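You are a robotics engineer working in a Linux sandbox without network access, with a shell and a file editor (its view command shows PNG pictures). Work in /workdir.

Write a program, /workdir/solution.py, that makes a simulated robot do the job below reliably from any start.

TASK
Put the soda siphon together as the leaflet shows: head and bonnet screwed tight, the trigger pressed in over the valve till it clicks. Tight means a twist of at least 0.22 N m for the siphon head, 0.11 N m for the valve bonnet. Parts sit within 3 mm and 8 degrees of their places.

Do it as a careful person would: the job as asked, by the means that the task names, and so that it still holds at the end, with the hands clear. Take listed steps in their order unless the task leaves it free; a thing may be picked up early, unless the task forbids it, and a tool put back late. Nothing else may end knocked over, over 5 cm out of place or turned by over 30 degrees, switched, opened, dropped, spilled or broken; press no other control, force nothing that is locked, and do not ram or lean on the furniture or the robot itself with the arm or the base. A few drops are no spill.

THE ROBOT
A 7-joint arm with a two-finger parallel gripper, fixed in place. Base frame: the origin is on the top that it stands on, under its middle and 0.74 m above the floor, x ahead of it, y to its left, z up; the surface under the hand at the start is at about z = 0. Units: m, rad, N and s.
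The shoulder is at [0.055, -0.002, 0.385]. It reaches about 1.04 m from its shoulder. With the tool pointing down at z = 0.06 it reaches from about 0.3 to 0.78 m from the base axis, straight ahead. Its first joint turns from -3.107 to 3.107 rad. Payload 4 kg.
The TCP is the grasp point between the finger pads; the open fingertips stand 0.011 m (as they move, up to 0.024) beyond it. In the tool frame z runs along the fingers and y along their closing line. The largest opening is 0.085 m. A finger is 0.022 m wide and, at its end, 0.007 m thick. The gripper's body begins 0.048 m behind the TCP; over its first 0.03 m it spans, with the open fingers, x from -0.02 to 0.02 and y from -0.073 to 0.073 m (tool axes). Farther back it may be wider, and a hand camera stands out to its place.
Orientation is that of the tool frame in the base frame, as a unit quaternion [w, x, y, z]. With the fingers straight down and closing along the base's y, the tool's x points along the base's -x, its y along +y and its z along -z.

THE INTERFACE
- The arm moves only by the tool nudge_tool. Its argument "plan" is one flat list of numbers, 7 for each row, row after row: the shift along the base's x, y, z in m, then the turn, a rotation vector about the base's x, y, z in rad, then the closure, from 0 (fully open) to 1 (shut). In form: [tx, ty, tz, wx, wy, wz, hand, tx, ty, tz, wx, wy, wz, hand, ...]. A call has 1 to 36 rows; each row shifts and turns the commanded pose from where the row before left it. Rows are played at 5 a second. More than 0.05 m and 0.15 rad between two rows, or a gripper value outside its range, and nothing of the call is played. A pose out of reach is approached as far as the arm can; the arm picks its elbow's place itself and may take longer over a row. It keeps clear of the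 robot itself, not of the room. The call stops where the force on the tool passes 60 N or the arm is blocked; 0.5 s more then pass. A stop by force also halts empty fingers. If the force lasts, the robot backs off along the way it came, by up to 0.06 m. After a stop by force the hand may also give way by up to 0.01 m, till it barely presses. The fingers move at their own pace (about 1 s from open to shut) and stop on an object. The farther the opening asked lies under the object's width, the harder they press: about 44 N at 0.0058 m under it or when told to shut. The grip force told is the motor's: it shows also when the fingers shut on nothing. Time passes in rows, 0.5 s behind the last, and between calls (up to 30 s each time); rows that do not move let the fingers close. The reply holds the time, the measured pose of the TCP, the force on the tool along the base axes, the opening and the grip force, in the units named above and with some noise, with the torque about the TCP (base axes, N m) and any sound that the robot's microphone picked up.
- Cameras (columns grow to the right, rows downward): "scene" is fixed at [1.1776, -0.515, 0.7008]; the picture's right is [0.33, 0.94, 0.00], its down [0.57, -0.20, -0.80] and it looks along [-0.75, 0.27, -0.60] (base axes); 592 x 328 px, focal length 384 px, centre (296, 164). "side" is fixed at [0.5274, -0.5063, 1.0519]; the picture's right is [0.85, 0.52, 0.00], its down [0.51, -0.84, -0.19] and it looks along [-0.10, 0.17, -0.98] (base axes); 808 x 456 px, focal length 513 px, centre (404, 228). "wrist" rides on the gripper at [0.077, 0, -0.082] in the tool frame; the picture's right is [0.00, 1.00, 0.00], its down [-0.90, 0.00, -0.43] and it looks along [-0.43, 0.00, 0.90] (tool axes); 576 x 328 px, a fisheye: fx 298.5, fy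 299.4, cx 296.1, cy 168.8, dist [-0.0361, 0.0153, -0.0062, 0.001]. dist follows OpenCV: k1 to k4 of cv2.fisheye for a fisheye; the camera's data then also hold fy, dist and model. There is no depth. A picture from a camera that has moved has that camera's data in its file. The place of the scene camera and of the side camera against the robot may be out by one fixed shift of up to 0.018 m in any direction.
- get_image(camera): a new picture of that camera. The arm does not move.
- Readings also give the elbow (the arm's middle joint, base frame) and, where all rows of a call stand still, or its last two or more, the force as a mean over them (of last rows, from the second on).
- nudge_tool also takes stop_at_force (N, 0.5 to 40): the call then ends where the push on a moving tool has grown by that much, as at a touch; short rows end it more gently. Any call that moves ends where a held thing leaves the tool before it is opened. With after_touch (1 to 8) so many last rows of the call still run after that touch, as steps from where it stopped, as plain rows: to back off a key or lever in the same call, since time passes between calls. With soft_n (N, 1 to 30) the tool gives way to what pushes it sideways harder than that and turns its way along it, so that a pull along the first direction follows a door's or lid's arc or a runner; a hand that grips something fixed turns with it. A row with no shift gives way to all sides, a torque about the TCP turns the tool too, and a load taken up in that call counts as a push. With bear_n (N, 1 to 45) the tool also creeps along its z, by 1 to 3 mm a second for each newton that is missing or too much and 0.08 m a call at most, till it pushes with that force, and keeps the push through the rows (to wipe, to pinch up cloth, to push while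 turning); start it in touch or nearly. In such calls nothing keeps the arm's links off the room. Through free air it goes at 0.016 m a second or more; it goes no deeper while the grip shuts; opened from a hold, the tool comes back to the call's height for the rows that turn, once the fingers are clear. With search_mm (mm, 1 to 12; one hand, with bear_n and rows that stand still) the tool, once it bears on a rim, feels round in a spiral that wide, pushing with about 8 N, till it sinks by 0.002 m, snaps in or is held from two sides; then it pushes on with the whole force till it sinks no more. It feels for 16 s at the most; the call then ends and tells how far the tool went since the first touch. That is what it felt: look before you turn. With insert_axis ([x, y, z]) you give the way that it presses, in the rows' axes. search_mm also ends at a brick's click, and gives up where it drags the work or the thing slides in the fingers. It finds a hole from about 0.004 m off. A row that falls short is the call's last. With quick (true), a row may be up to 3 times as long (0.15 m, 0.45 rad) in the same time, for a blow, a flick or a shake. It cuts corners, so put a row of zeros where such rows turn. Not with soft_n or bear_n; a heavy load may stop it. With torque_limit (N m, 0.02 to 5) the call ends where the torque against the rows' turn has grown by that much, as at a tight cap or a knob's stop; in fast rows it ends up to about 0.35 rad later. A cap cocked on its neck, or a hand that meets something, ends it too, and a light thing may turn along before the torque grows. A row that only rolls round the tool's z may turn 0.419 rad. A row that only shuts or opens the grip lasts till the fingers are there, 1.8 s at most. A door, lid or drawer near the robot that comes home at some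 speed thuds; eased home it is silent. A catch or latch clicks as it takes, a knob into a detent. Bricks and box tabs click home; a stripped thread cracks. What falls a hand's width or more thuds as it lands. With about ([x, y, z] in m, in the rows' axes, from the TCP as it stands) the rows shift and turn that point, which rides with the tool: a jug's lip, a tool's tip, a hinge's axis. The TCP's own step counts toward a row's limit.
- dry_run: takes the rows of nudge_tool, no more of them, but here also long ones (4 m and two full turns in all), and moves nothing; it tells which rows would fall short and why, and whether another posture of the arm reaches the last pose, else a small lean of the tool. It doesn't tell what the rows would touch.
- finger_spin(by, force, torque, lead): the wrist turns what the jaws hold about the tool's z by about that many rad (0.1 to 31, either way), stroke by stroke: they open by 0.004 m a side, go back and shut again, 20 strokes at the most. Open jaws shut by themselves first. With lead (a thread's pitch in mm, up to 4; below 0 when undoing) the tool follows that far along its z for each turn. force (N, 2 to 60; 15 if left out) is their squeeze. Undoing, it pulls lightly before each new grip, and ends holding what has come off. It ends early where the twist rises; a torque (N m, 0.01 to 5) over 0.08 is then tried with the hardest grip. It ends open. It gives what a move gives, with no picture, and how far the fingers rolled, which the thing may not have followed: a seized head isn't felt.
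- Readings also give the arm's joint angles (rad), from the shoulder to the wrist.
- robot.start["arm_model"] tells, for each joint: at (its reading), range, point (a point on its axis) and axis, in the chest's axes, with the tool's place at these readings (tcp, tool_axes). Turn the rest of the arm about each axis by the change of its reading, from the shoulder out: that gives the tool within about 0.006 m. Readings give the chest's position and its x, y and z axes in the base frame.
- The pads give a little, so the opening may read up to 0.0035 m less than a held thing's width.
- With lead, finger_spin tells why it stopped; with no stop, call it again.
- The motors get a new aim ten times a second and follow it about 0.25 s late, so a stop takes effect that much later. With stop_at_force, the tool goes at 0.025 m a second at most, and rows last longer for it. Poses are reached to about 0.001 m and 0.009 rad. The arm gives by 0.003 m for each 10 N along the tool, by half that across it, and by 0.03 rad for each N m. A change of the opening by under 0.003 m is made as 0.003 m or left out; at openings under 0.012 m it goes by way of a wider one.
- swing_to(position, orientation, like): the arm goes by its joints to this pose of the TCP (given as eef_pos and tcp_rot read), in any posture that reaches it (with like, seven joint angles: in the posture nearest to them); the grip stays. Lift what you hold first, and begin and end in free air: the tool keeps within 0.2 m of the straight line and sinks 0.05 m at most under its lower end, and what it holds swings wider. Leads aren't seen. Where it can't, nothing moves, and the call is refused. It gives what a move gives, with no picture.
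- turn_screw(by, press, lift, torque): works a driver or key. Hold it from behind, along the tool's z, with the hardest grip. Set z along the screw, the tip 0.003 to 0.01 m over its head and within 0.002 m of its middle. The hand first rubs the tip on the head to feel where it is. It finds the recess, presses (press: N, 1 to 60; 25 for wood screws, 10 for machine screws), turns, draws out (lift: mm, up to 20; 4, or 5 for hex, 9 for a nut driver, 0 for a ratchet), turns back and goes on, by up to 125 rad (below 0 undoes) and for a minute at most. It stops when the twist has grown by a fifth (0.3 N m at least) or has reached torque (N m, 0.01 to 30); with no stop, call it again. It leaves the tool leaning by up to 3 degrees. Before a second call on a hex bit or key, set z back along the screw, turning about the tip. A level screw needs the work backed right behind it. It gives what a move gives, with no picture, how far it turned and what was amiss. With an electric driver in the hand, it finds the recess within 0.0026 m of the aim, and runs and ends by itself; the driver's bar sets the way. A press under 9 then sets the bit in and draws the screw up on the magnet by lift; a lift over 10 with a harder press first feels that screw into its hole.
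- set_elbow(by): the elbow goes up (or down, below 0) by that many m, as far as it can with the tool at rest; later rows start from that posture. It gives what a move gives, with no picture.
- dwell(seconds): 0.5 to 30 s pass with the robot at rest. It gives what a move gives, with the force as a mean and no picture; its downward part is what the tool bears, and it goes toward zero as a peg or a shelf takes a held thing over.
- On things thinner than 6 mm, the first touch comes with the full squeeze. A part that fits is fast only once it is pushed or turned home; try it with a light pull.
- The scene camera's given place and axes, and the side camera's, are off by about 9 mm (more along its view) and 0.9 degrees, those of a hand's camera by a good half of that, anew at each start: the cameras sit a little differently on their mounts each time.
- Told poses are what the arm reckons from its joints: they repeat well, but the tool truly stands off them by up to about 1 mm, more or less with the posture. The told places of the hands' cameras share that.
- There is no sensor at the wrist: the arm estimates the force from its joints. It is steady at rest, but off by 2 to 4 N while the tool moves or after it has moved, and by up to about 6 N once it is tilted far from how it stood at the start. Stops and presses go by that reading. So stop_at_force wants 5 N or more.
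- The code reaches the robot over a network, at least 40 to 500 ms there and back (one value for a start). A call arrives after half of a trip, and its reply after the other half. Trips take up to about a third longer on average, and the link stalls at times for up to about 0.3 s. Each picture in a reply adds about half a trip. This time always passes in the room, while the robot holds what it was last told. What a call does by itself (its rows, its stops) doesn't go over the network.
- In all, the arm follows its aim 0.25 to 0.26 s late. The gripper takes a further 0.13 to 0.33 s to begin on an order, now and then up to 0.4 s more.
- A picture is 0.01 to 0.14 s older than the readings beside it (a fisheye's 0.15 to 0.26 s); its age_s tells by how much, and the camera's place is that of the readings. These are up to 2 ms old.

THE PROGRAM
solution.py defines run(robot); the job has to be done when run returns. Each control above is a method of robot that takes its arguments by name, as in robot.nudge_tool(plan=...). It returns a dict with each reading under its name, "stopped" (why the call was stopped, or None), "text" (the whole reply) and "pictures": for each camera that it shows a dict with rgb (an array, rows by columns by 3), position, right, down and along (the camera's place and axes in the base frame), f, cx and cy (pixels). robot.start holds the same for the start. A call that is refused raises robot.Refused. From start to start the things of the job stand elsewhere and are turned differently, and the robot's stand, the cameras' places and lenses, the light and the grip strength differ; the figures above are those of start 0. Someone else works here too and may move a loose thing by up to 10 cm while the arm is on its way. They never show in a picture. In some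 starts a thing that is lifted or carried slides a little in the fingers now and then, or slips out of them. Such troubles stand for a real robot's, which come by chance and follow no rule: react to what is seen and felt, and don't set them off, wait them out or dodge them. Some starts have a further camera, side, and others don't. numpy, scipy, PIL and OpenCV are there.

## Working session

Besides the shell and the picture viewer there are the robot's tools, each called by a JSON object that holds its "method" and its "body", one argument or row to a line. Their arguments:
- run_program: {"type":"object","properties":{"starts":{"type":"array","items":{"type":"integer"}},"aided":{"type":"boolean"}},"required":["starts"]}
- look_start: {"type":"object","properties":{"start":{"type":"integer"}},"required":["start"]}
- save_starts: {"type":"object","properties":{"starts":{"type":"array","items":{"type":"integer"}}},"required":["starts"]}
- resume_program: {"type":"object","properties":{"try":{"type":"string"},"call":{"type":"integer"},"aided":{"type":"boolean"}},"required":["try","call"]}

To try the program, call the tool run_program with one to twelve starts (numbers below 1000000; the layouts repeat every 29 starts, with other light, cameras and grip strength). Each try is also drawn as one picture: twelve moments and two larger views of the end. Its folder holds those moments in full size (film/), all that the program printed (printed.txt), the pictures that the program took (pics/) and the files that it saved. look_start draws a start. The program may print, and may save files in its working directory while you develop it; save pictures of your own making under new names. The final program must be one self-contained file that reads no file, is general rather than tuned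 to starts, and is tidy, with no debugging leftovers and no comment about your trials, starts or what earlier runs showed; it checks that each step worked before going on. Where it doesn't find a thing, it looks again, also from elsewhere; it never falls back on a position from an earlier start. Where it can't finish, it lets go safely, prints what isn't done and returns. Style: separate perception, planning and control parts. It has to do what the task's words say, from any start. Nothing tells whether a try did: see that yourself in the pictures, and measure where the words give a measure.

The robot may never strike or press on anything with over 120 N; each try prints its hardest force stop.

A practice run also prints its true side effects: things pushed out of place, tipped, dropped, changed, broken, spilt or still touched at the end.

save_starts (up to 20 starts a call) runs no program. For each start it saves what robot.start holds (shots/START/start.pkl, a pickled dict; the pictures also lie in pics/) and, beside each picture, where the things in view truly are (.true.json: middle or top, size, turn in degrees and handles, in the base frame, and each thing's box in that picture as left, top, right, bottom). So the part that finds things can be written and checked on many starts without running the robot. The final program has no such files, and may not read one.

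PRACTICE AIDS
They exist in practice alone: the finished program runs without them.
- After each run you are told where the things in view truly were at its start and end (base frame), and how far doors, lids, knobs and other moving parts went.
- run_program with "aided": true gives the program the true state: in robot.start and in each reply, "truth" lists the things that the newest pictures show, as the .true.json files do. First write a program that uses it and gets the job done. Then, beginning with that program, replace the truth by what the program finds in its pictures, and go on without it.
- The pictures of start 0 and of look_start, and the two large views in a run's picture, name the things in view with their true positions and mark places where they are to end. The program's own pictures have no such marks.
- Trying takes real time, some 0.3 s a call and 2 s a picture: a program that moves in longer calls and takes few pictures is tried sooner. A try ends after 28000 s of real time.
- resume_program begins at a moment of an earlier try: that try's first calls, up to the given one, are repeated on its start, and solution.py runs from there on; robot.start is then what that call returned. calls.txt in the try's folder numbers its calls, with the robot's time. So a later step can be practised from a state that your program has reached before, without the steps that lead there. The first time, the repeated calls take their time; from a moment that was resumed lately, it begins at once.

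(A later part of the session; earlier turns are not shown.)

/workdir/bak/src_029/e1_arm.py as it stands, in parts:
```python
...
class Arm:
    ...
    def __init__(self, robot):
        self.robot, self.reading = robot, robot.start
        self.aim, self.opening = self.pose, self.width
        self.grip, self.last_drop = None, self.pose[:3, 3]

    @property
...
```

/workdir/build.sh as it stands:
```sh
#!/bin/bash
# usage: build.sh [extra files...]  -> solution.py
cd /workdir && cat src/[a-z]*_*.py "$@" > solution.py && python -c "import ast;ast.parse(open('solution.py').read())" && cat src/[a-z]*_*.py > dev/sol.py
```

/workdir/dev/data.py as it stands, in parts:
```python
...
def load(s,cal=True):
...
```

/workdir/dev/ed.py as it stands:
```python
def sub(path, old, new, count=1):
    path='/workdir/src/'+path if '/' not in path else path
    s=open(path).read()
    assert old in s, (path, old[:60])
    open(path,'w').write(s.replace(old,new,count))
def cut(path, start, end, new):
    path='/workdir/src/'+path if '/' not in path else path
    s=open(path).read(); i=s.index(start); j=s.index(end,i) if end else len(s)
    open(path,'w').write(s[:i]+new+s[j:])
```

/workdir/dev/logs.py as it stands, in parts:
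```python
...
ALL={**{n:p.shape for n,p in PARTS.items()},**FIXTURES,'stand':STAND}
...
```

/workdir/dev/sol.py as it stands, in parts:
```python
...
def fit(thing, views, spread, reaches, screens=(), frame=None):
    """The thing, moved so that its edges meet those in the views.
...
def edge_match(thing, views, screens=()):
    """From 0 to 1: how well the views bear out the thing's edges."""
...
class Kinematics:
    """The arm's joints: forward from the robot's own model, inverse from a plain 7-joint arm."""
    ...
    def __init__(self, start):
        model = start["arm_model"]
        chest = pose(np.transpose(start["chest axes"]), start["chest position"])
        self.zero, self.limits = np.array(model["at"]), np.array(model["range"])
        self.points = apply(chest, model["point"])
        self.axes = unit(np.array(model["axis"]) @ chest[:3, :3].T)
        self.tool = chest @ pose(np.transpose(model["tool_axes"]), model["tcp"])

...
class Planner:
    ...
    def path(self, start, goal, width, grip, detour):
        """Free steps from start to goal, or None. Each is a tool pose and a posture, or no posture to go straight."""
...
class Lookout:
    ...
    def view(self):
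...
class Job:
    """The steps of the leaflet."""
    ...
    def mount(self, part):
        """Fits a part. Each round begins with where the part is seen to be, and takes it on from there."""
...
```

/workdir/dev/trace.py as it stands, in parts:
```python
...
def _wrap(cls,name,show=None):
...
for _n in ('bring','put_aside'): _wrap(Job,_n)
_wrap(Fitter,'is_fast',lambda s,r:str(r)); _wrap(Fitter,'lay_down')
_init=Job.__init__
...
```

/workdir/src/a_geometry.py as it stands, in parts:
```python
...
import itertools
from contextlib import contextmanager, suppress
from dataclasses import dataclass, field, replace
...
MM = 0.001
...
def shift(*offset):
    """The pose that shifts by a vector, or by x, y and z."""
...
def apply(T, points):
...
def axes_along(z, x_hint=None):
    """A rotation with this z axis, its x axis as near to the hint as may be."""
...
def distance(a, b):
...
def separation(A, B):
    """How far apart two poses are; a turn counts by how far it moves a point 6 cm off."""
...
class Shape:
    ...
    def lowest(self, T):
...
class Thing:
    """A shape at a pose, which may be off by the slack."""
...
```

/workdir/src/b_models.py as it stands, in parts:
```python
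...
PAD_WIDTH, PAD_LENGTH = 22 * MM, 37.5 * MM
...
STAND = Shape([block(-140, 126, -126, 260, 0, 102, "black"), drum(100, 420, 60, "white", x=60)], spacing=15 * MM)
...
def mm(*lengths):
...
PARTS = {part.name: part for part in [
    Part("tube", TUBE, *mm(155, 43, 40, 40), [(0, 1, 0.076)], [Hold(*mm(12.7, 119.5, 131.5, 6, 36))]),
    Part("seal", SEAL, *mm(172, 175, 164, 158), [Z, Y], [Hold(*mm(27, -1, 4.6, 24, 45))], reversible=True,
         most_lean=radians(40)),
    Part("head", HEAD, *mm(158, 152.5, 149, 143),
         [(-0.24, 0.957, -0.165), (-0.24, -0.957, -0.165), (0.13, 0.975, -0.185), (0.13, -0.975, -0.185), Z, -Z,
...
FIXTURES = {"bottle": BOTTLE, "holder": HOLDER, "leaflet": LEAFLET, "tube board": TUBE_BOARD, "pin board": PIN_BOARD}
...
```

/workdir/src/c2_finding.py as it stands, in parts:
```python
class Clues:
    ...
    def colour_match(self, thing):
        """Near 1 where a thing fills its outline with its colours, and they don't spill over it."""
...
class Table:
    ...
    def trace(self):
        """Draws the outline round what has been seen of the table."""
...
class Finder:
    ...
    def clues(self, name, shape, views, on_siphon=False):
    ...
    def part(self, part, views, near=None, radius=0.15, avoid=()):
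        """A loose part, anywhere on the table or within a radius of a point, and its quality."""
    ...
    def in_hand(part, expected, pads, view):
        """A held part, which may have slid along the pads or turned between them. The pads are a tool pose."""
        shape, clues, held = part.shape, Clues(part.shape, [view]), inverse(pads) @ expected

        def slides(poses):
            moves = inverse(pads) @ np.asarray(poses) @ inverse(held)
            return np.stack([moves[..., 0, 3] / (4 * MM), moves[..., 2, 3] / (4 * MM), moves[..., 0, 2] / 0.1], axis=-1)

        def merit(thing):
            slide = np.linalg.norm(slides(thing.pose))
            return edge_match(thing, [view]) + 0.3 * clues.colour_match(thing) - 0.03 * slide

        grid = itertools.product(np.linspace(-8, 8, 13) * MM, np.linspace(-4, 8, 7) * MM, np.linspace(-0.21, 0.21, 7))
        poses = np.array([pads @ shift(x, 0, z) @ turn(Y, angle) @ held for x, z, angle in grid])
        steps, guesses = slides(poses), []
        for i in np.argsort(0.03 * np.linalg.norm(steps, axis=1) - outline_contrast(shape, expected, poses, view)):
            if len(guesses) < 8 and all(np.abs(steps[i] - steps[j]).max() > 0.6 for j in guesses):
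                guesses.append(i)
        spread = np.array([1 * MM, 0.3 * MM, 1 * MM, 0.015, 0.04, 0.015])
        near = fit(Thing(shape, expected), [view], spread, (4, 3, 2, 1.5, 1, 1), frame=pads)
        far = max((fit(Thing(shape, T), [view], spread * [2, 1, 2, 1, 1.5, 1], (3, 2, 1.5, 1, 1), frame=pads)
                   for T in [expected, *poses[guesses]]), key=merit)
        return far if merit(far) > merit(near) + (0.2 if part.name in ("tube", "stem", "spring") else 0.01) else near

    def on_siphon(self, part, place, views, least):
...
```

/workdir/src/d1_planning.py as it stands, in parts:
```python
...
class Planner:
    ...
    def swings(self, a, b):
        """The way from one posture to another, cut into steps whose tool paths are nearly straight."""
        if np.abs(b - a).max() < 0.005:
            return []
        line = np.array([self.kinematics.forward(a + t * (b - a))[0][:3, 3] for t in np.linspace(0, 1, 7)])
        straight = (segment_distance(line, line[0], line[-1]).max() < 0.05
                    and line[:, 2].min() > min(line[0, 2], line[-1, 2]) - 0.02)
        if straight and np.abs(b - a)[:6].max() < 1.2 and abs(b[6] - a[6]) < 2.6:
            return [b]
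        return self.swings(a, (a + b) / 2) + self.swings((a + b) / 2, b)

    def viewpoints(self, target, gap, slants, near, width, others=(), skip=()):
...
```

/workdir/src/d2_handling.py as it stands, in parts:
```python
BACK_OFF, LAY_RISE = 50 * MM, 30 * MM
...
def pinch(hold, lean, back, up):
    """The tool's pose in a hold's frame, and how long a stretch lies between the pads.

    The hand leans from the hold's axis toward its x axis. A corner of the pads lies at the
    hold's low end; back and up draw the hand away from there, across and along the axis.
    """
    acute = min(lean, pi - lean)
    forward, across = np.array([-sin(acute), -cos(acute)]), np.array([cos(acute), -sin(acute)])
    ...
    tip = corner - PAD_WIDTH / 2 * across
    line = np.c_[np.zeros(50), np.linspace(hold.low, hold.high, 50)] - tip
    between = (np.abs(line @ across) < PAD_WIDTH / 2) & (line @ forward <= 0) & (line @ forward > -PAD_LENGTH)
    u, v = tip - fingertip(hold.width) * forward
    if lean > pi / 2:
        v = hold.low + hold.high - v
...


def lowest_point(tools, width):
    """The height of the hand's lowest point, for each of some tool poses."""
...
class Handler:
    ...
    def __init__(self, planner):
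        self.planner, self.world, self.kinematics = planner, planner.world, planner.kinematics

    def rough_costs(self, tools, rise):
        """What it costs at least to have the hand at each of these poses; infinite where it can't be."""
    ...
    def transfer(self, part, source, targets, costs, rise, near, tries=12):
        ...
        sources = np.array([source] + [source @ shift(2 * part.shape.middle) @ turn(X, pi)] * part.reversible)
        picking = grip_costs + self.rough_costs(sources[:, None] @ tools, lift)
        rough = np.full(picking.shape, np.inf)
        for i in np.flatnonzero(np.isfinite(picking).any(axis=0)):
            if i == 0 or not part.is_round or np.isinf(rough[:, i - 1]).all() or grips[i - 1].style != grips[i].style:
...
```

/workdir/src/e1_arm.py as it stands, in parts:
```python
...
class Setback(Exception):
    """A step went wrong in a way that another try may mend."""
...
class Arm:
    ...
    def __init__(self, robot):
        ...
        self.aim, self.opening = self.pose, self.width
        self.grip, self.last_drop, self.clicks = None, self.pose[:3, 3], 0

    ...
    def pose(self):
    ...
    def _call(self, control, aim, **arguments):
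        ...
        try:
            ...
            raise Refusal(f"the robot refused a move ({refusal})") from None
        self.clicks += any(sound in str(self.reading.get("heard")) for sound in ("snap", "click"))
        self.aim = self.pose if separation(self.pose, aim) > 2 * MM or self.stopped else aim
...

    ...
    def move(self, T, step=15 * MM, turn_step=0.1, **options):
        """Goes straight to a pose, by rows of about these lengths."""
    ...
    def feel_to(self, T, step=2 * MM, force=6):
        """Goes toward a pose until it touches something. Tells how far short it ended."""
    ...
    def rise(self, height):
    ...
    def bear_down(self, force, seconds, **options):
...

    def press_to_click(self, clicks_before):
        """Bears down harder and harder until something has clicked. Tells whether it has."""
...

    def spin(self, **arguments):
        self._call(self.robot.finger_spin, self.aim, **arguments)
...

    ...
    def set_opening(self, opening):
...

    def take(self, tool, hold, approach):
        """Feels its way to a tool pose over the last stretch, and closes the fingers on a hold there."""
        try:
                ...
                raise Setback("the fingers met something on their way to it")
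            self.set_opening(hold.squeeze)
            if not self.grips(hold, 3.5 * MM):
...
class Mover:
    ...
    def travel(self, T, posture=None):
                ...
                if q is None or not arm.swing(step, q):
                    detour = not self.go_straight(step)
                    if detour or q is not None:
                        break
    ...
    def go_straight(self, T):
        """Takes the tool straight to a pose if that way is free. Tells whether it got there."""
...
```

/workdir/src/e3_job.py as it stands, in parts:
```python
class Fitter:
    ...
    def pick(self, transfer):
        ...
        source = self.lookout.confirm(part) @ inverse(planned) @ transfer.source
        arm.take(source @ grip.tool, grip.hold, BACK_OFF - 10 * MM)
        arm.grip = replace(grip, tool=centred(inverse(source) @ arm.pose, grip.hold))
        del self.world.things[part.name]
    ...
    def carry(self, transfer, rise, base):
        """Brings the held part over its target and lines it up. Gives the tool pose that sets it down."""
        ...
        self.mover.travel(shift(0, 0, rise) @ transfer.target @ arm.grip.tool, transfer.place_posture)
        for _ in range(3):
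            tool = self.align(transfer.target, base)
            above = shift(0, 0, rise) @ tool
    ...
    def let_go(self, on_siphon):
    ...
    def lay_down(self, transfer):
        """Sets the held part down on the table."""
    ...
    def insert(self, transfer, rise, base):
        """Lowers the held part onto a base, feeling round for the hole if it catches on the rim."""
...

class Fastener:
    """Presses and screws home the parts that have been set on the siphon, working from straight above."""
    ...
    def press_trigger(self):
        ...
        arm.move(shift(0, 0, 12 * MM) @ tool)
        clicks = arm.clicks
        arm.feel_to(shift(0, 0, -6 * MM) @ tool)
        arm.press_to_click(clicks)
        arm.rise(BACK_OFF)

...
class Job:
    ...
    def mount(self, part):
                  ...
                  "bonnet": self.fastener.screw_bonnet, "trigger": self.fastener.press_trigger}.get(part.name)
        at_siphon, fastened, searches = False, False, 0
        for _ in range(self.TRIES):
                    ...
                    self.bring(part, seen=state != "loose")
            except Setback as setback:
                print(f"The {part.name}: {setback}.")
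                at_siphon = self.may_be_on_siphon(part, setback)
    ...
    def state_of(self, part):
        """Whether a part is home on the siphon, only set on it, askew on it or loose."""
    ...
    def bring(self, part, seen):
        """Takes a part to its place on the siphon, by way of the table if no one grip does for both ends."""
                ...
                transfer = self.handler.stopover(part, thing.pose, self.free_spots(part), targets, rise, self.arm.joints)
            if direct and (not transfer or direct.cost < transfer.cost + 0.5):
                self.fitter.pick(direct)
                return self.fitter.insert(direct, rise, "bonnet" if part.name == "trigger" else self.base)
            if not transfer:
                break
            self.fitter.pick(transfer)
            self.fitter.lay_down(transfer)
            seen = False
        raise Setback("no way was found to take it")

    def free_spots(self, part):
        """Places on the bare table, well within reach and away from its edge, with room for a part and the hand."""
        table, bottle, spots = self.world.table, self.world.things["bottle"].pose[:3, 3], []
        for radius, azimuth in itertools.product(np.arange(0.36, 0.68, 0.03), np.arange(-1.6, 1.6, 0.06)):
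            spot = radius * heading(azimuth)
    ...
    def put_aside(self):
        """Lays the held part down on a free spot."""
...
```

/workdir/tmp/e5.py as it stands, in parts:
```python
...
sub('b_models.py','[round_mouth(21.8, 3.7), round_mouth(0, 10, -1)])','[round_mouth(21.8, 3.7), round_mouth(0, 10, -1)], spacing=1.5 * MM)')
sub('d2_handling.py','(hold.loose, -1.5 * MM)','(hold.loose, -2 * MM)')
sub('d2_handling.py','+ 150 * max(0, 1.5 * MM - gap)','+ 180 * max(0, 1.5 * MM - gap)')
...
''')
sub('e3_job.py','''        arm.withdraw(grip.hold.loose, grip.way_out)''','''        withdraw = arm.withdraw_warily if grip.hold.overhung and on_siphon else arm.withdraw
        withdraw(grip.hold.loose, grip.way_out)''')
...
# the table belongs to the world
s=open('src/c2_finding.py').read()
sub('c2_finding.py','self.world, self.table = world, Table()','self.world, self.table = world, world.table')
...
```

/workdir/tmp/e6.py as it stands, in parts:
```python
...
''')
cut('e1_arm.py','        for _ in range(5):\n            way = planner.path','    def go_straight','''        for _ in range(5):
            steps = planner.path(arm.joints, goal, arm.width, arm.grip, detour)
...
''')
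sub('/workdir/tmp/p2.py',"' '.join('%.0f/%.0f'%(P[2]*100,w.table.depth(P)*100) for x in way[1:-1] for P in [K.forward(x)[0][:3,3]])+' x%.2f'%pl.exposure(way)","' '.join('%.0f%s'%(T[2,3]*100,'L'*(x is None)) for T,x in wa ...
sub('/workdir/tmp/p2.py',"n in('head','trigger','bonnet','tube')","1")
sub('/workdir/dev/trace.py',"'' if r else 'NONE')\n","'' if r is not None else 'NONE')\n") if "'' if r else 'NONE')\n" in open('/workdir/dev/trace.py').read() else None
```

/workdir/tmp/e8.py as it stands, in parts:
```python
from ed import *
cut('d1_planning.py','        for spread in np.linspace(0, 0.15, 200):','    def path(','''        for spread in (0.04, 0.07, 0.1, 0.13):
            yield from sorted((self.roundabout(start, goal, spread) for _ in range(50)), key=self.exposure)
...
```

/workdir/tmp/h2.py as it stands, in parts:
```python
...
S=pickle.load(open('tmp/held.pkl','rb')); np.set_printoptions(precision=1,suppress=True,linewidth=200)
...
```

```bash
cd /workdir && grep "REFUSED swing" runs/0[23]*/trace.txt | grep -v 033_start30 | sed 's/runs.//; s/.trace.txt//; s/REFUSED swing_to it found n moved//' | cut -c1-150 | tail -32; grep -c "REFUSED swing" runs/03*/trace.txt | grep -v ":0" | wc -l; grep -n "def axes_along" -A6 src/a_geometry.py; grep -n "def separation" -A4 src/a_geometry.py
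```

```text
030_start1:[205 499s] REFUSED swing_to it found no way there; nothing moved [-0.08, 0.41, 0.44, 1.95, 1.35, 0.28, 1.18] from [-0.08, 0.58, 0.58, 2.12,
030_start1:[208 507s] REFUSED swing_to it found no way there; nothing moved [-0.34, 0.42, 0.34, 1.47, 0.69, 0.58, 1.89] from [-0.59, 0.07, 0.69, 1.73,
030_start1:[208 507s] REFUSED swing_to it found no way there; nothing moved [-0.33, 0.51, 0.35, 1.53, 0.7, 0.43, 1.88] from [-0.59, 0.07, 0.69, 1.73, 
030_start1:[208 507s] REFUSED swing_to it found no way there; nothing moved [-0.64, 0.45, 0.38, 1.62, 0.39, 0.76, 1.34] from [-0.59, 0.07, 0.69, 1.73,
030_start1:[354 928s] REFUSED swing_to it found no way there; nothing moved [0.92, -0.31, -0.32, 2.04, -0.55, 1.65, -2.2] from [0.55, -0.15, -0.23, 2.
030_start1:[354 928s] REFUSED swing_to it found no way there; nothing moved [1.22, -0.24, -0.53, 2.07, -0.03, 1.39, -2.34] from [0.55, -0.15, -0.23, 2
030_start1:[354 928s] REFUSED swing_to it found no way there; nothing moved [0.98, -0.64, -0.13, 1.92, -0.38, 1.67, -2.09] from [0.55, -0.15, -0.23, 2
030_start1:[355 931s] REFUSED swing_to it found no way there; nothing moved [1.43, -0.18, -0.1, 1.72, -0.2, 1.88, -1.8] from [0.53, -0.2, -0.22, 1.75,
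030_start1:[357 936s] REFUSED swing_to it found no way there; nothing moved [2.32, 0.09, 0.0, 2.31, 0.01, 1.06, -1.48] from [1.58, -0.3, 0.03, 2.23, -
030_start1:[359 941s] REFUSED swing_to it found no way there; nothing moved [2.32, -0.04, 0.0, 2.16, 0.0, 1.34, -1.48] from [1.9, -0.79, 0.72, 2.19, -
030_start1:[359 941s] REFUSED swing_to it found no way there; nothing moved [2.17, -0.32, 0.36, 2.23, -0.21, 1.27, 0.5] from [1.9, -0.79, 0.72, 2.19, 
030_start1:[361 951s] REFUSED swing_to it found no way there; nothing moved [2.43, 0.15, 0.0, 2.26, -0.08, 1.12, 2.29] from [2.35, -0.49, -0.14, 2.3, 
030_start1:[362 953s] REFUSED swing_to it found no way there; nothing moved [2.46, -0.18, -0.05, 2.12, -0.33, 1.02, 1.89] from [2.48, -0.48, -0.11, 2.
030_start1:[362 953s] REFUSED swing_to it found no way there; nothing moved [1.59, -0.93, -0.25, 1.99, -0.4, 1.12, 0.55] from [2.48, -0.48, -0.11, 2.0
030_start1:[362 953s] REFUSED swing_to it found no way there; nothing moved [1.83, -0.58, -0.03, 1.97, -0.41, 1.03, 1.14] from [2.48, -0.48, -0.11, 2.
030_start1:[362 953s] REFUSED swing_to it found no way there; nothing moved [1.91, -0.67, -0.09, 1.9, -0.59, 0.9, 1.02] from [2.48, -0.48, -0.11, 2.0,
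030_start1:[362 953s] REFUSED swing_to it found no way there; nothing moved [2.45, -0.16, -0.05, 2.13, -0.33, 0.99, 1.89] from [2.48, -0.48, -0.11, 2.
030_start1:[362 953s] REFUSED swing_to it found no way there; nothing moved [2.05, -0.58, -0.11, 2.33, 0.05, 0.87, 1.82] from [2.48, -0.48, -0.11, 2.0
030_start1:[362 953s] REFUSED swing_to it found no way there; nothing moved [2.04, 0.02, -0.18, 2.2, -0.49, 1.2, 1.7] from [2.48, -0.48, -0.11, 2.0, -
030_start12:[331 852s] REFUSED swing_to it found no way there; nothing moved [1.99, 0.42, 0.99, 2.0, -0.44, 0.95, -2.57] from [1.56, 0.84, 0.42, 2.15,
030_start12:[331 852s] REFUSED swing_to it found no way there; nothing moved [1.84, 0.57, 0.77, 2.0, -0.66, 0.77, -2.38] from [1.56, 0.84, 0.42, 2.15,
030_start12:[331 852s] REFUSED swing_to it found no way there; nothing moved [1.87, 0.54, 0.79, 1.94, -0.63, 0.85, -2.42] from [1.56, 0.84, 0.42, 2.15
031_start18:[253 612s]  [1.76, -0.09, -0.27, 2.33, -0.05, 0.88, -2.52] from [0.9, -0.06, 0.02, 2.06, 0.12, 1.52, -1.83]
031_start18:[254 616s]  [1.88, 0.06, -0.23, 2.24, -0.19, 1.19, -2.32] from [1.21, -0.18, -0.41, 2.3, -0.14, 1.11, -2.17]
031_start18:[254 616s]  [1.81, -0.14, -0.38, 2.19, -0.1, 1.28, -2.21] from [1.21, -0.18, -0.41, 2.3, -0.14, 1.11, -2.17]
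031_start18:[255 618s]  [1.83, 0.15, -0.31, 2.27, -0.18, 1.24, -1.96] from [1.21, -0.19, -0.41, 2.3, -0.14, 1.11, -2.17]
031_start18:[256 619s]  [1.82, 0.19, -0.33, 2.26, -0.13, 1.17, -2.21] from [1.21, -0.19, -0.41, 2.3, -0.14, 1.11, -2.17]
031_start19:[466 1240s]  [-0.25, 1.22, -0.37, 1.43, -1.13, 1.82, 2.51] from [0.14, 1.25, -0.17, 0.94, -0.65, 1.48, 1.49]
032_start25:[198 451s]  [1.18, 1.23, 0.36, 1.39, 1.1, 1.69, -2.51] from [0.73, 1.38, 0.21, 0.31, 0.52, 1.92, -0.47]
032_start25:[199 455s]  [1.08, 1.29, 0.39, 1.21, 1.16, 1.67, -2.39] from [0.9, 1.36, 0.51, 0.7, 0.74, 1.83, -1.38]
033_start31:[367 806s]  [-1.78, 1.24, -0.0, 1.67, -1.49, 1.77, -0.23] from [-1.64, 0.95, 0.02, 1.86, -0.79, 1.15, -0.17]
033_start32:[110 285s]  [0.68, 0.75, 0.34, 2.0, -1.23, -0.46, -0.82] from [0.67, 0.69, 0.7, 1.93, -0.85, 0.66, -1.9]
8
82:def axes_along(z, x_hint=None):
83-    """A rotation with this z axis, its x axis as near to the hint as may be."""
84-    z = unit(z)
85-    if x_hint is None:
86-        x_hint = X if abs(z[0]) < 0.9 else -Z
87-    y = unit(np.cross(z, x_hint))
88-    return np.column_stack([np.cross(y, z), y, z])
112:def separation(A, B):
113-    """How far apart two poses are; a turn counts by how far it moves a point 6 cm off."""
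114-    return distance(A[:3, 3], B[:3, 3]) + 0.06 * np.linalg.norm(rotvec_between(A, B))
115-
116-
```

```bash
cd /workdir && cp -r src bak/src_033 && head -22 src/a_geometry.py && PYTHONPATH=dev python - <<'E'
from ed import *
# --- click
sub('e1_arm.py','self.grip, self.last_drop, self.clicks = None, self.pose[:3, 3], 0','''self.grip, self.last_drop = None, self.pose[:3, 3]
        self.clicked = False    # since the fingers last took hold of something''')
sub('e1_arm.py','self.clicks += any(','self.clicked |= any(')
cut('e1_arm.py','    def press_to_click(self, clicks_before):','    def spin(','''    def press_to_click(self):
        """Bears down harder and harder until something has clicked."""
        for force in (12, 25, 38, 45):
            if not self.clicked:
                self.bear_down(force, 3)

''')
cut('e1_arm.py','    def take(self, tool, hold, approach):','            self.set_opening(hold.squeeze)','''    def take(self, tool, hold, approach, skim=False):
        """Feels its way to a tool pose over the last stretch, and closes the fingers on a hold there.

        To skim, the fingertips first find the top under them, and close just above it.
        """
        self.clicked = False
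        try:
            self.move(tool @ shift(0, 0, -approach))
            if self.feel_to(tool, step=4 * MM) > 2.5 * MM:
                raise Setback("the fingers met something on their way to it")
            if skim:
                self.feel_to(shift(0, 0, -5 * MM) @ tool, step=0.8 * MM)
                self.move(shift(0, 0, 0.7 * MM) @ self.pose)
''')
sub('e3_job.py','''        arm.take(source @ grip.tool, grip.hold, BACK_OFF - 10 * MM)
''','''        is_low = lowest_point(source @ grip.tool, grip.hold.width) < part.shape.lowest(source) + 4 * MM
        arm.take(source @ grip.tool, grip.hold, BACK_OFF - 10 * MM, skim=is_low and grip.hold.width < 7 * MM)
''')
cut('e3_job.py','''        for _ in range(3):
            tool, clicks = self.carry''','class Fastener:','''        for search in (3, 4, 5):
            tool = self.carry(transfer, rise, base)
            short = arm.feel_to(shift(0, 0, -1 * MM) @ tool)
            if short > entered:
                short = arm.feel_to(shift(0, 0, -1 * MM) @ tool, force=7)
            if short > entered:
                arm.bear_down(8, 2, search_mm=search)
                short = arm.pose[2, 3] - tool[2, 3]
            if short < entered:
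                if is_trigger:
                    arm.press_to_click()
                return self.let_go(on_siphon=True)
            arm.rise(tool[2, 3] + rise - arm.pose[2, 3])
        raise Setback("it doesn't go in")


''')
sub('e3_job.py','''        clicks = arm.clicks
        arm.feel_to(shift(0, 0, -6 * MM) @ tool)
        arm.press_to_click(clicks)
''','''        arm.feel_to(shift(0, 0, -6 * MM) @ tool)
        arm.press_to_click()
''')
cut('e3_job.py','        at_siphon, fastened, searches = False, False, 0','            except Setback as setback:\n                print(f"The {part.name}','''        is_screwed = part.name in ("head", "bonnet")
        at_siphon, fastenings, searches = False, 0, 0
        for _ in range(self.TRIES):
            try:
                if self.arm.grip:
                    self.put_aside()
                    at_siphon = False
                state = self.state_of(part) if at_siphon else "loose"
                is_fast = self.arm.clicked if part.name == "trigger" else fastenings or not is_screwed
                if state == "home" and is_fast:
                    return
                at_siphon = True
                if fasten and state in ("home", "set on") and (is_screwed or fastenings < 2):
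                    fasten()
                    fastenings += 1
                else:
                    fastenings = 0
                    self.bring(part, seen=state != "loose")
''')
# --- grips: bite past the axis, and shun what has failed
sub('d2_handling.py','''    between = (np.abs(line @ across) < PAD_WIDTH / 2) & (line @ forward <= 0) & (line @ forward > -PAD_LENGTH)
''','''    bite = np.clip(-(line @ forward) / (2 * MM * sin(acute) ** 2 + 1e-9), 0, 1)
    between = bite * (np.abs(line @ across) < PAD_WIDTH / 2) * (line @ forward > -PAD_LENGTH)
''')
sub('d2_handling.py','''and how long a stretch lies between the pads.''','''and how long a stretch lies well between the pads.''')
sub('d2_handling.py','''        self.planner, self.world, self.kinematics = planner, planner.world, planner.kinematics
''','''        self.planner, self.world, self.kinematics = planner, planner.world, planner.kinematics
        self.misses = Counter()     # how often each style of grip has failed
''')
sub('d2_handling.py','''        picking = grip_costs + self.rough_costs(sources[:, None] @ tools, lift)
''','''        picking = grip_costs + self.rough_costs(sources[:, None] @ tools, lift)
        picking += [0.4 * self.misses[grip.style] for grip in grips]
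''')
sub('a_geometry.py','from contextlib import','from collections import Counter\nfrom contextlib import')
sub('e3_job.py','''            if direct and (not transfer or direct.cost < transfer.cost + 0.5):
                self.fitter.pick(direct)
                return self.fitter.insert(direct, rise, "bonnet" if part.name == "trigger" else self.base)
            if not transfer:
                break
            self.fitter.pick(transfer)
            self.fitter.lay_down(transfer)
            seen = False
''','''            if direct and (not transfer or direct.cost < transfer.cost + 0.5):
                transfer = direct
            if not transfer:
                break
            try:
                self.fitter.pick(transfer)
                if transfer is direct:
                    return self.fitter.insert(transfer, rise, "bonnet" if part.name == "trigger" else self.base)
                self.fitter.lay_down(transfer)
            except Setback as setback:
                self.handler.misses[transfer.grip.style] += not isinstance(setback, Dropped)
                raise
            seen = False
''')
# --- in-hand fit
cut('c2_finding.py','''        def merit(thing):
            slide =''','''        grid = itertools.product(np.linspace(-8, 8, 13)''','''        def merit(thing):
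            """A part slides downward more readily than any other way."""
            slide, down = slides(thing.pose), -pads[2, :3:2]
            sunk = max(slide[:2] @ down, 0)
            oddness = hypot(sunk, 3.5 * distance(slide[:2], sunk * down), slide[2])
            return edge_match(thing, [view]) + 0.3 * clues.colour_match(thing) - 0.03 * oddness

''')
sub('c2_finding.py','''        spread = np.array([1 * MM, 0.3 * MM, 1 * MM, 0.015, 0.04, 0.015])
        near = fit(Thing(shape, expected), [view], spread, (4, 3, 2, 1.5, 1, 1), frame=pads)
        far = max((fit(Thing(shape, T), [view], spread * [2, 1, 2, 1, 1.5, 1], (3, 2, 1.5, 1, 1), frame=pads)
                   for T in [expected, *poses[guesses]]), key=merit)
        return far if merit(far) > merit(near) + (0.2 if part.name in ("tube", "stem", "spring") else 0.01) else near
''','''        sight = pose(axes_along(apply(expected, shape.middle) - view.eye, pads[:3, 0]), pads[:3, 3])
        tight, loose = np.r_[mm(1, 0.3, 0.35), 0.015, 0.04, 0.015], np.r_[mm(2, 0.3, 2), 0.015, 0.06, 0.015]
        near = fit(Thing(shape, expected), [view], tight, (4, 3, 2, 1.5, 1, 1), frame=sight)
        far = max((fit(Thing(shape, T), [view], loose, (3, 2, 1.5, 1, 1), frame=pads)
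                   for T in [expected, *poses[guesses]]), key=merit)
        return far if merit(far) > merit(near) + (0.2 if part.name in ("tube", "stem", "spring") else 0.02) else near
''')
# --- refused swings
sub('d1_planning.py','''        return self.swings(a, (a + b) / 2) + self.swings((a + b) / 2, b)
''','''        halt = max((a + t * (b - a) for t in (0.5, 0.3, 0.7)), key=lambda q: min(abs(q[5]), 0.35))
        return self.swings(a, halt) + self.swings(halt, b)
''')
sub('d1_planning.py','''cut into steps whose tool paths are nearly straight."""''','''in nearly straight steps that end with the wrist bent."""''')
sub('e1_arm.py','''                    detour = not self.go_straight(step)
''','''                    is_near = q is not None and separation(arm.pose, T) < 0.15
                    detour = not (is_near and self.go_straight(T)) and not self.go_straight(step)
''')
sub('/workdir/dev/trace.py',"_wrap(Fitter,'is_fast',lambda s,r:str(r)); ","")
E
./build.sh dev/trace.py; OMP_NUM_THREADS=1 python tmp/h2.py | tail -7; timeout 500 tmp/par2.sh tmp/p1.py > tmp/p1_new.txt; sed 's/ [0-9]*s\( \|$\)/ /g' tmp/p1_new.txt | tr '|' '\n' | grep -o "\(seal\|stem\|tube\|spri\|bonn\|head\)\** [aN][^ ]* *[^ ]*" | sort | uniq -c | paste -sd' ' | tr -s ' '; grep -c NONE tmp/p1_new.txt
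```

```text
"""Puts the soda siphon together: tube, seal, head, stem, spring, bonnet, trigger.

The file has five parts: geometry, the models of the things, perception, planning and control.
Poses are 4 x 4 matrices in the base frame; lengths are in m, but models are drawn in mm.
"""
import itertools
from contextlib import contextmanager, suppress
from dataclasses import dataclass, field, replace
from functools import cache, cached_property, lru_cache
from math import acos, atan2, cos, hypot, pi, radians, sin, sqrt, tan

import cv2
import numpy as np
from scipy.spatial.transform import Rotation

MM = 0.001
X, Y, Z = np.eye(3)


# ----------------------------------------------------------------------------------------------
# Geometry
# ----------------------------------------------------------------------------------------------
tube 40 median [ 0.2  0.   0.1  0.2  0.1 -0.1] mad [0.4 0.6 0.5 0.5 0.6 0.4] rms [1.2 0.9 0.5 0.8 0.7 0.4]
seal 39 median [ 0.3  0.   0.1  0.4 -0.2  0.1] mad [0.6 0.6 0.4 0.5 0.4 0.6] rms [0.9 0.8 0.4 1.7 1.  0.4]
head 36 median [-1.1 -0.6  0.1 -1.  -0.1  0.1] mad [0.6 0.6 0.4 0.7 0.6 0.5] rms [1.4 1.4 0.4 1.4 1.2 0.4]
stem 36 median [0.3 0.1 0.1 0.4 0.  0. ] mad [0.5 0.7 0.5 0.4 0.4 0.3] rms [0.6 0.6 0.4 0.7 0.4 0.4]
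spring 33 median [ 0.4  0.1 -0.   0.5  0.1  0. ] mad [0.6 0.6 0.5 0.7 0.5 0.5] rms [0.7 0.6 0.3 0.8 0.4 0.3]
bonnet 33 median [ 0.2  0.2 -0.1  0.3 -0.   0. ] mad [0.4 0.6 0.4 0.5 0.2 0.5] rms [0.6 0.8 0.4 0.9 0.3 0.4]
trigger 41 median [0.2 0.3 1.3 0.4 0.3 1.1] mad [0.9 0.7 0.6 0.5 0.5 0.8] rms [1.9 0.8 1.5 0.6 0.7 1.5]
 20 bonn a0 b0 6 bonn a15 b0 3 bonn a30 b0 1 head a100 b0 1 head a100 b2 1 head a72 b0 1 head a80 b-4 4 head a90 b-4 20 head a90 b-8 1 head a90 b4 27 seal a0 b0 2 seal a15 b0 22 spri a0 b0 6 spri a15 b0 1 spri a45 b0 26 stem a0 b0 1 stem a15 b0 2 stem* a100 b4 18 tube a0 b0 11 tube a15 b0
0
```

```bash
cd /workdir && OMP_NUM_THREADS=1 python tmp/h2.py | grep "head\|seal" | cut -c1-130; grep "held head" runs/030_start2/trace.txt runs/033_start23/trace.txt | cut -c1-150
```

```text
030_start2 117 head prior [-2.   6.3 -0.1] fit [-0.5  1.  -0.2] down [ 0.6 -0.8  0. ] tilt 0 3 1
031_start16 97 seal prior [ 1.7 -0.2 -0.9] fit [ 8.5 -0.3 -0.8] down [ 1.  -0.1  0. ] tilt 0 5 10
032_start21 111 head prior [3.1 0.7 0.2] fit [3.2 0.9 0.5] down [-0.7  0.7  0. ] tilt 0 1 2
032_start23 95 seal prior [-0.7  2.4  0.1] fit [-2.4  5.4 -0.3] down [0.1 1.  0. ] tilt 0 9 13
032_start28 93 seal prior [-0.   1.7 -1. ] fit [ 3.  -0.7 -1. ] down [ 0.2  1.  -0. ] tilt 0 7 170
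033_start23 111 head prior [-0.9 -3.3 -0.4] fit [-3.4 -6.8 -0.3] down [-0.7  0.7  0. ] tilt 0 5 5
033_start31 75 seal prior [-2.3 -2.1  0.6] fit [-0.4 -0.4  0.6] down [0.8 0.6 0. ] tilt 0 0 0
seal 39 median [ 0.3  0.   0.1  0.4 -0.2  0.1] mad [0.6 0.6 0.4 0.5 0.4 0.6] rms [0.9 0.8 0.4 1.7 1.  0.4]
head 36 median [-1.1 -0.6  0.1 -1.  -0.1  0.1] mad [0.6 0.6 0.4 0.7 0.6 0.5] rms [1.4 1.4 0.4 1.4 1.2 0.4]
runs/030_start2/trace.txt:[117 256s] held head moved [-5.1 -0.1 -1.9] rot [ 0.8  3.  -0.1] e0.56 err[0.2 0.2 1.1] tilt 3/1 yaw 83/82
runs/030_start2/trace.txt:[119 258s] held head moved [ 0.1 -0.3 -0.2] rot [ 0.2 -0.1 -0.1] e0.55 err[0.4 0.9 1.8] tilt 0/2 yaw 83/82
runs/033_start23/trace.txt:[111 267s] held head moved [-3.3  0.   5.7] rot [ 0.4  3.5 -0.4] e0.54 err[1.3 2.4 5. ] tilt 3/5 yaw 141/142
runs/033_start23/trace.txt:[113 269s] held head moved [ 0.2  0.  -0.1] rot [ 0.1 -0.  -0.1] e0.51 err[1.  2.9 4.8] tilt 0/1 yaw 141/142
```

```bash
cd /workdir && PYTHONPATH=dev python - <<'E'
from ed import *
sub('c2_finding.py','(0.2 if part.name in ("tube", "stem", "spring") else 0.02)','(0.02 if part.name in ("head", "bonnet", "trigger") else 0.2)')
E
./build.sh dev/trace.py; OMP_NUM_THREADS=1 python tmp/h2.py | grep "seal" | cut -c1-130
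cat > dev/mkresume.py <<'E'
# usage: mkresume.py RUN CALL PART [at]  -> dev/resume.py (development only)
import sys,pickle,base64,zlib; sys.path[:0]=['/workdir/dev','/workdir/tmp']
import numpy as np
run,call,part=sys.argv[1],int(sys.argv[2]),sys.argv[3]
L=pickle.load(open(f'/workdir/runs/{run}/log.pkl','rb')); C,S=pickle.load(open(f'/workdir/runs/{run}/calls.pkl','rb'))
e=[e for e in L if e['call']>call][0]
st=dict(things=e['things'],mount=e['mount'],wall=e['wall'],bench=e['bench'],outline=e['outline'],start={k:S[k] for k in('arm_model','chest axes','chest position')})
open('/workdir/dev/resume.py','w').write(f'''
import base64
_ST=pickle.loads(base64.b64decode({base64.b64encode(pickle.dumps(st))!r}))
_K=Kinematics.__init__
Kinematics.__init__=lambda s,start:_K(s,_ST['start'])
def _assemble(self):
    w=self.world; ALL={{**{{n:p.shape for n,p in PARTS.items()}},**FIXTURES,'stand':STAND}}
    w.things={{n:Thing(ALL[n],T,s) for n,(T,s) in _ST['things'].items()}}; w.wall=_ST['wall']; w.unknown_below=0; w.table.outline=_ST['outline']
    cv2.fillConvexPoly(w.table.bare.view(np.uint8),((_ST['outline'][:,0]-w.table.CORNER)/w.table.CELL).astype(np.int32),1)
    self.lookout.mount=_ST['mount']; self.lookout.bench=_ST['bench']
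    names=list(PARTS); self.loose=[PARTS[n] for n in names[names.index({part!r}):]]; part=self.loose[0]
    if {len(sys.argv)>4}:
        bring=self.bring; first=[1]
        def once(p,seen):
            if first: first.pop(); return
            return bring(p,seen)
        self.bring=once
    self.mount(part)
Job.assemble=_assemble
''')
E
python dev/mkresume.py 033_start48 365 trigger at && ./build.sh dev/trace.py dev/resume.py; sed -n '364,368p' runs/033_start48/calls.txt | cut -c1-100
```

```text
032_start23 95 seal prior [-0.7  2.4  0.1] fit [-2.4  5.4 -0.3] down [0.1 1.  0. ] tilt 0 9 13
032_start28 93 seal prior [-0.   1.7 -1. ] fit [ 3.  -0.7 -1. ] down [ 0.2  1.  -0. ] tilt 0 7 170
033_start31 75 seal prior [-2.3 -2.1  0.6] fit [-2.2 -0.4  0.6] down [0.8 0.6 0. ] tilt 0 2 0
seal 39 median [ 0.3  0.   0.1  0.4 -0.2  0.1] mad [0.6 0.6 0.4 0.5 0.4 0.6] rms [0.9 0.8 0.4 1.1 0.9 0.5]
364 922.0 s nudge_tool
365 923.8 s nudge_tool
366 925.6 s swing_to
367 927.4 s swing_to
368 929.2 s swing_to
```

{"method": "resume_program", "body": {
  "try": "033_start48",
  "call": 365,
  "aided": true
}}

```text
start 48: the program ran to its end; ended at 963 s after 19 calls; force stops 0; side effects: none; picture: runs/034_start48/film.png
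truly, at the start (base frame, m): dip tube middle [0.306, -0.019, 0.078], turned 31.0 degrees; neck seal middle [0.357, 0.012, 0.027], turned 31.0 degrees; valve stem middle [0.371, 0.177, 0.023], turned -100.0 degrees; valve spring middle [0.448, 0.116, 0.012], turned 140.0 degrees; siphon head middle [0.609, 0.192, 0.016], turned -165.0 degrees; valve bonnet middle [0.642, 0.303, 0.011], turned -164.0 degrees; siphon trigger middle [0.742, 0.435, 0.007], turned 143.0 degrees; siphon bottle middle [0.453, 0.255, 0.078], turned 45.0 degrees; parts board middle [0.357, 0.012, 0.036], turned 31.0 degrees; leaflet middle [0.235, 0.321, 0.133], turned 58.0 degrees
truly, at the end (base frame, m): dip tube middle [0.453, 0.254, 0.106], turned 1.0 degrees; neck seal middle [0.454, 0.255, 0.16], turned 39.0 degrees; valve stem middle [0.453, 0.254, 0.2], turned 167.0 degrees; valve spring middle [0.453, 0.255, 0.196], turned -35.0 degrees; siphon head middle [0.444, 0.248, 0.172], turned -142.0 degrees; valve bonnet middle [0.453, 0.255, 0.203], turned 91.0 degrees; siphon trigger middle [0.481, 0.276, 0.206], turned -142.0 degrees; siphon bottle middle [0.453, 0.255, 0.078], turned 45.0 degrees; leaflet middle [0.235, 0.321, 0.133], turned 58.0 degrees; parts board middle [0.594, 0.453, 0.017], turned 45.0 degrees
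The siphon is put together.
```

```bash
cd /workdir && ls && cat build.sh && wc -l src/*.py dev/*.py && ls runs | tail -20
```

```text
bak
build.sh
dev
pics
runs
shots
solution.py
src
start0
tmp
#!/bin/bash
# usage: build.sh [extra files...]  -> solution.py
cd /workdir && cat src/[a-z]*_*.py "$@" > solution.py && python -c "import ast;ast.parse(open('solution.py').read())" && cat src/[a-z]*_*.py > dev/sol.py
   305 src/a_geometry.py
   137 src/b_models.py
   239 src/c1_vision.py
   343 src/c2_finding.py
   295 src/d1_planning.py
   232 src/d2_handling.py
   227 src/e1_arm.py
   248 src/e2_lookout.py
   367 src/e3_job.py
    30 dev/ba.py
    46 dev/ba2.py
    53 dev/base.py
    32 dev/cam.py
    48 dev/collect.py
    48 dev/data.py
    45 dev/dims.py
     9 dev/ed.py
    48 dev/kin.py
    14 dev/logs.py
    27 dev/mkresume.py
     8 dev/models.py
    19 dev/resume.py
    85 dev/shape.py
  2393 dev/sol.py
    86 dev/trace.py
    10 dev/truth.py
    37 dev/tune.py
  5431 total
032_start24
032_start25
032_start26
032_start27
032_start28
032_start7
032_start8
033_start23
033_start27
033_start28
033_start29
033_start30
033_start31
033_start32
033_start33
033_start34
033_start35
033_start48
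033_start7
034_start48
```

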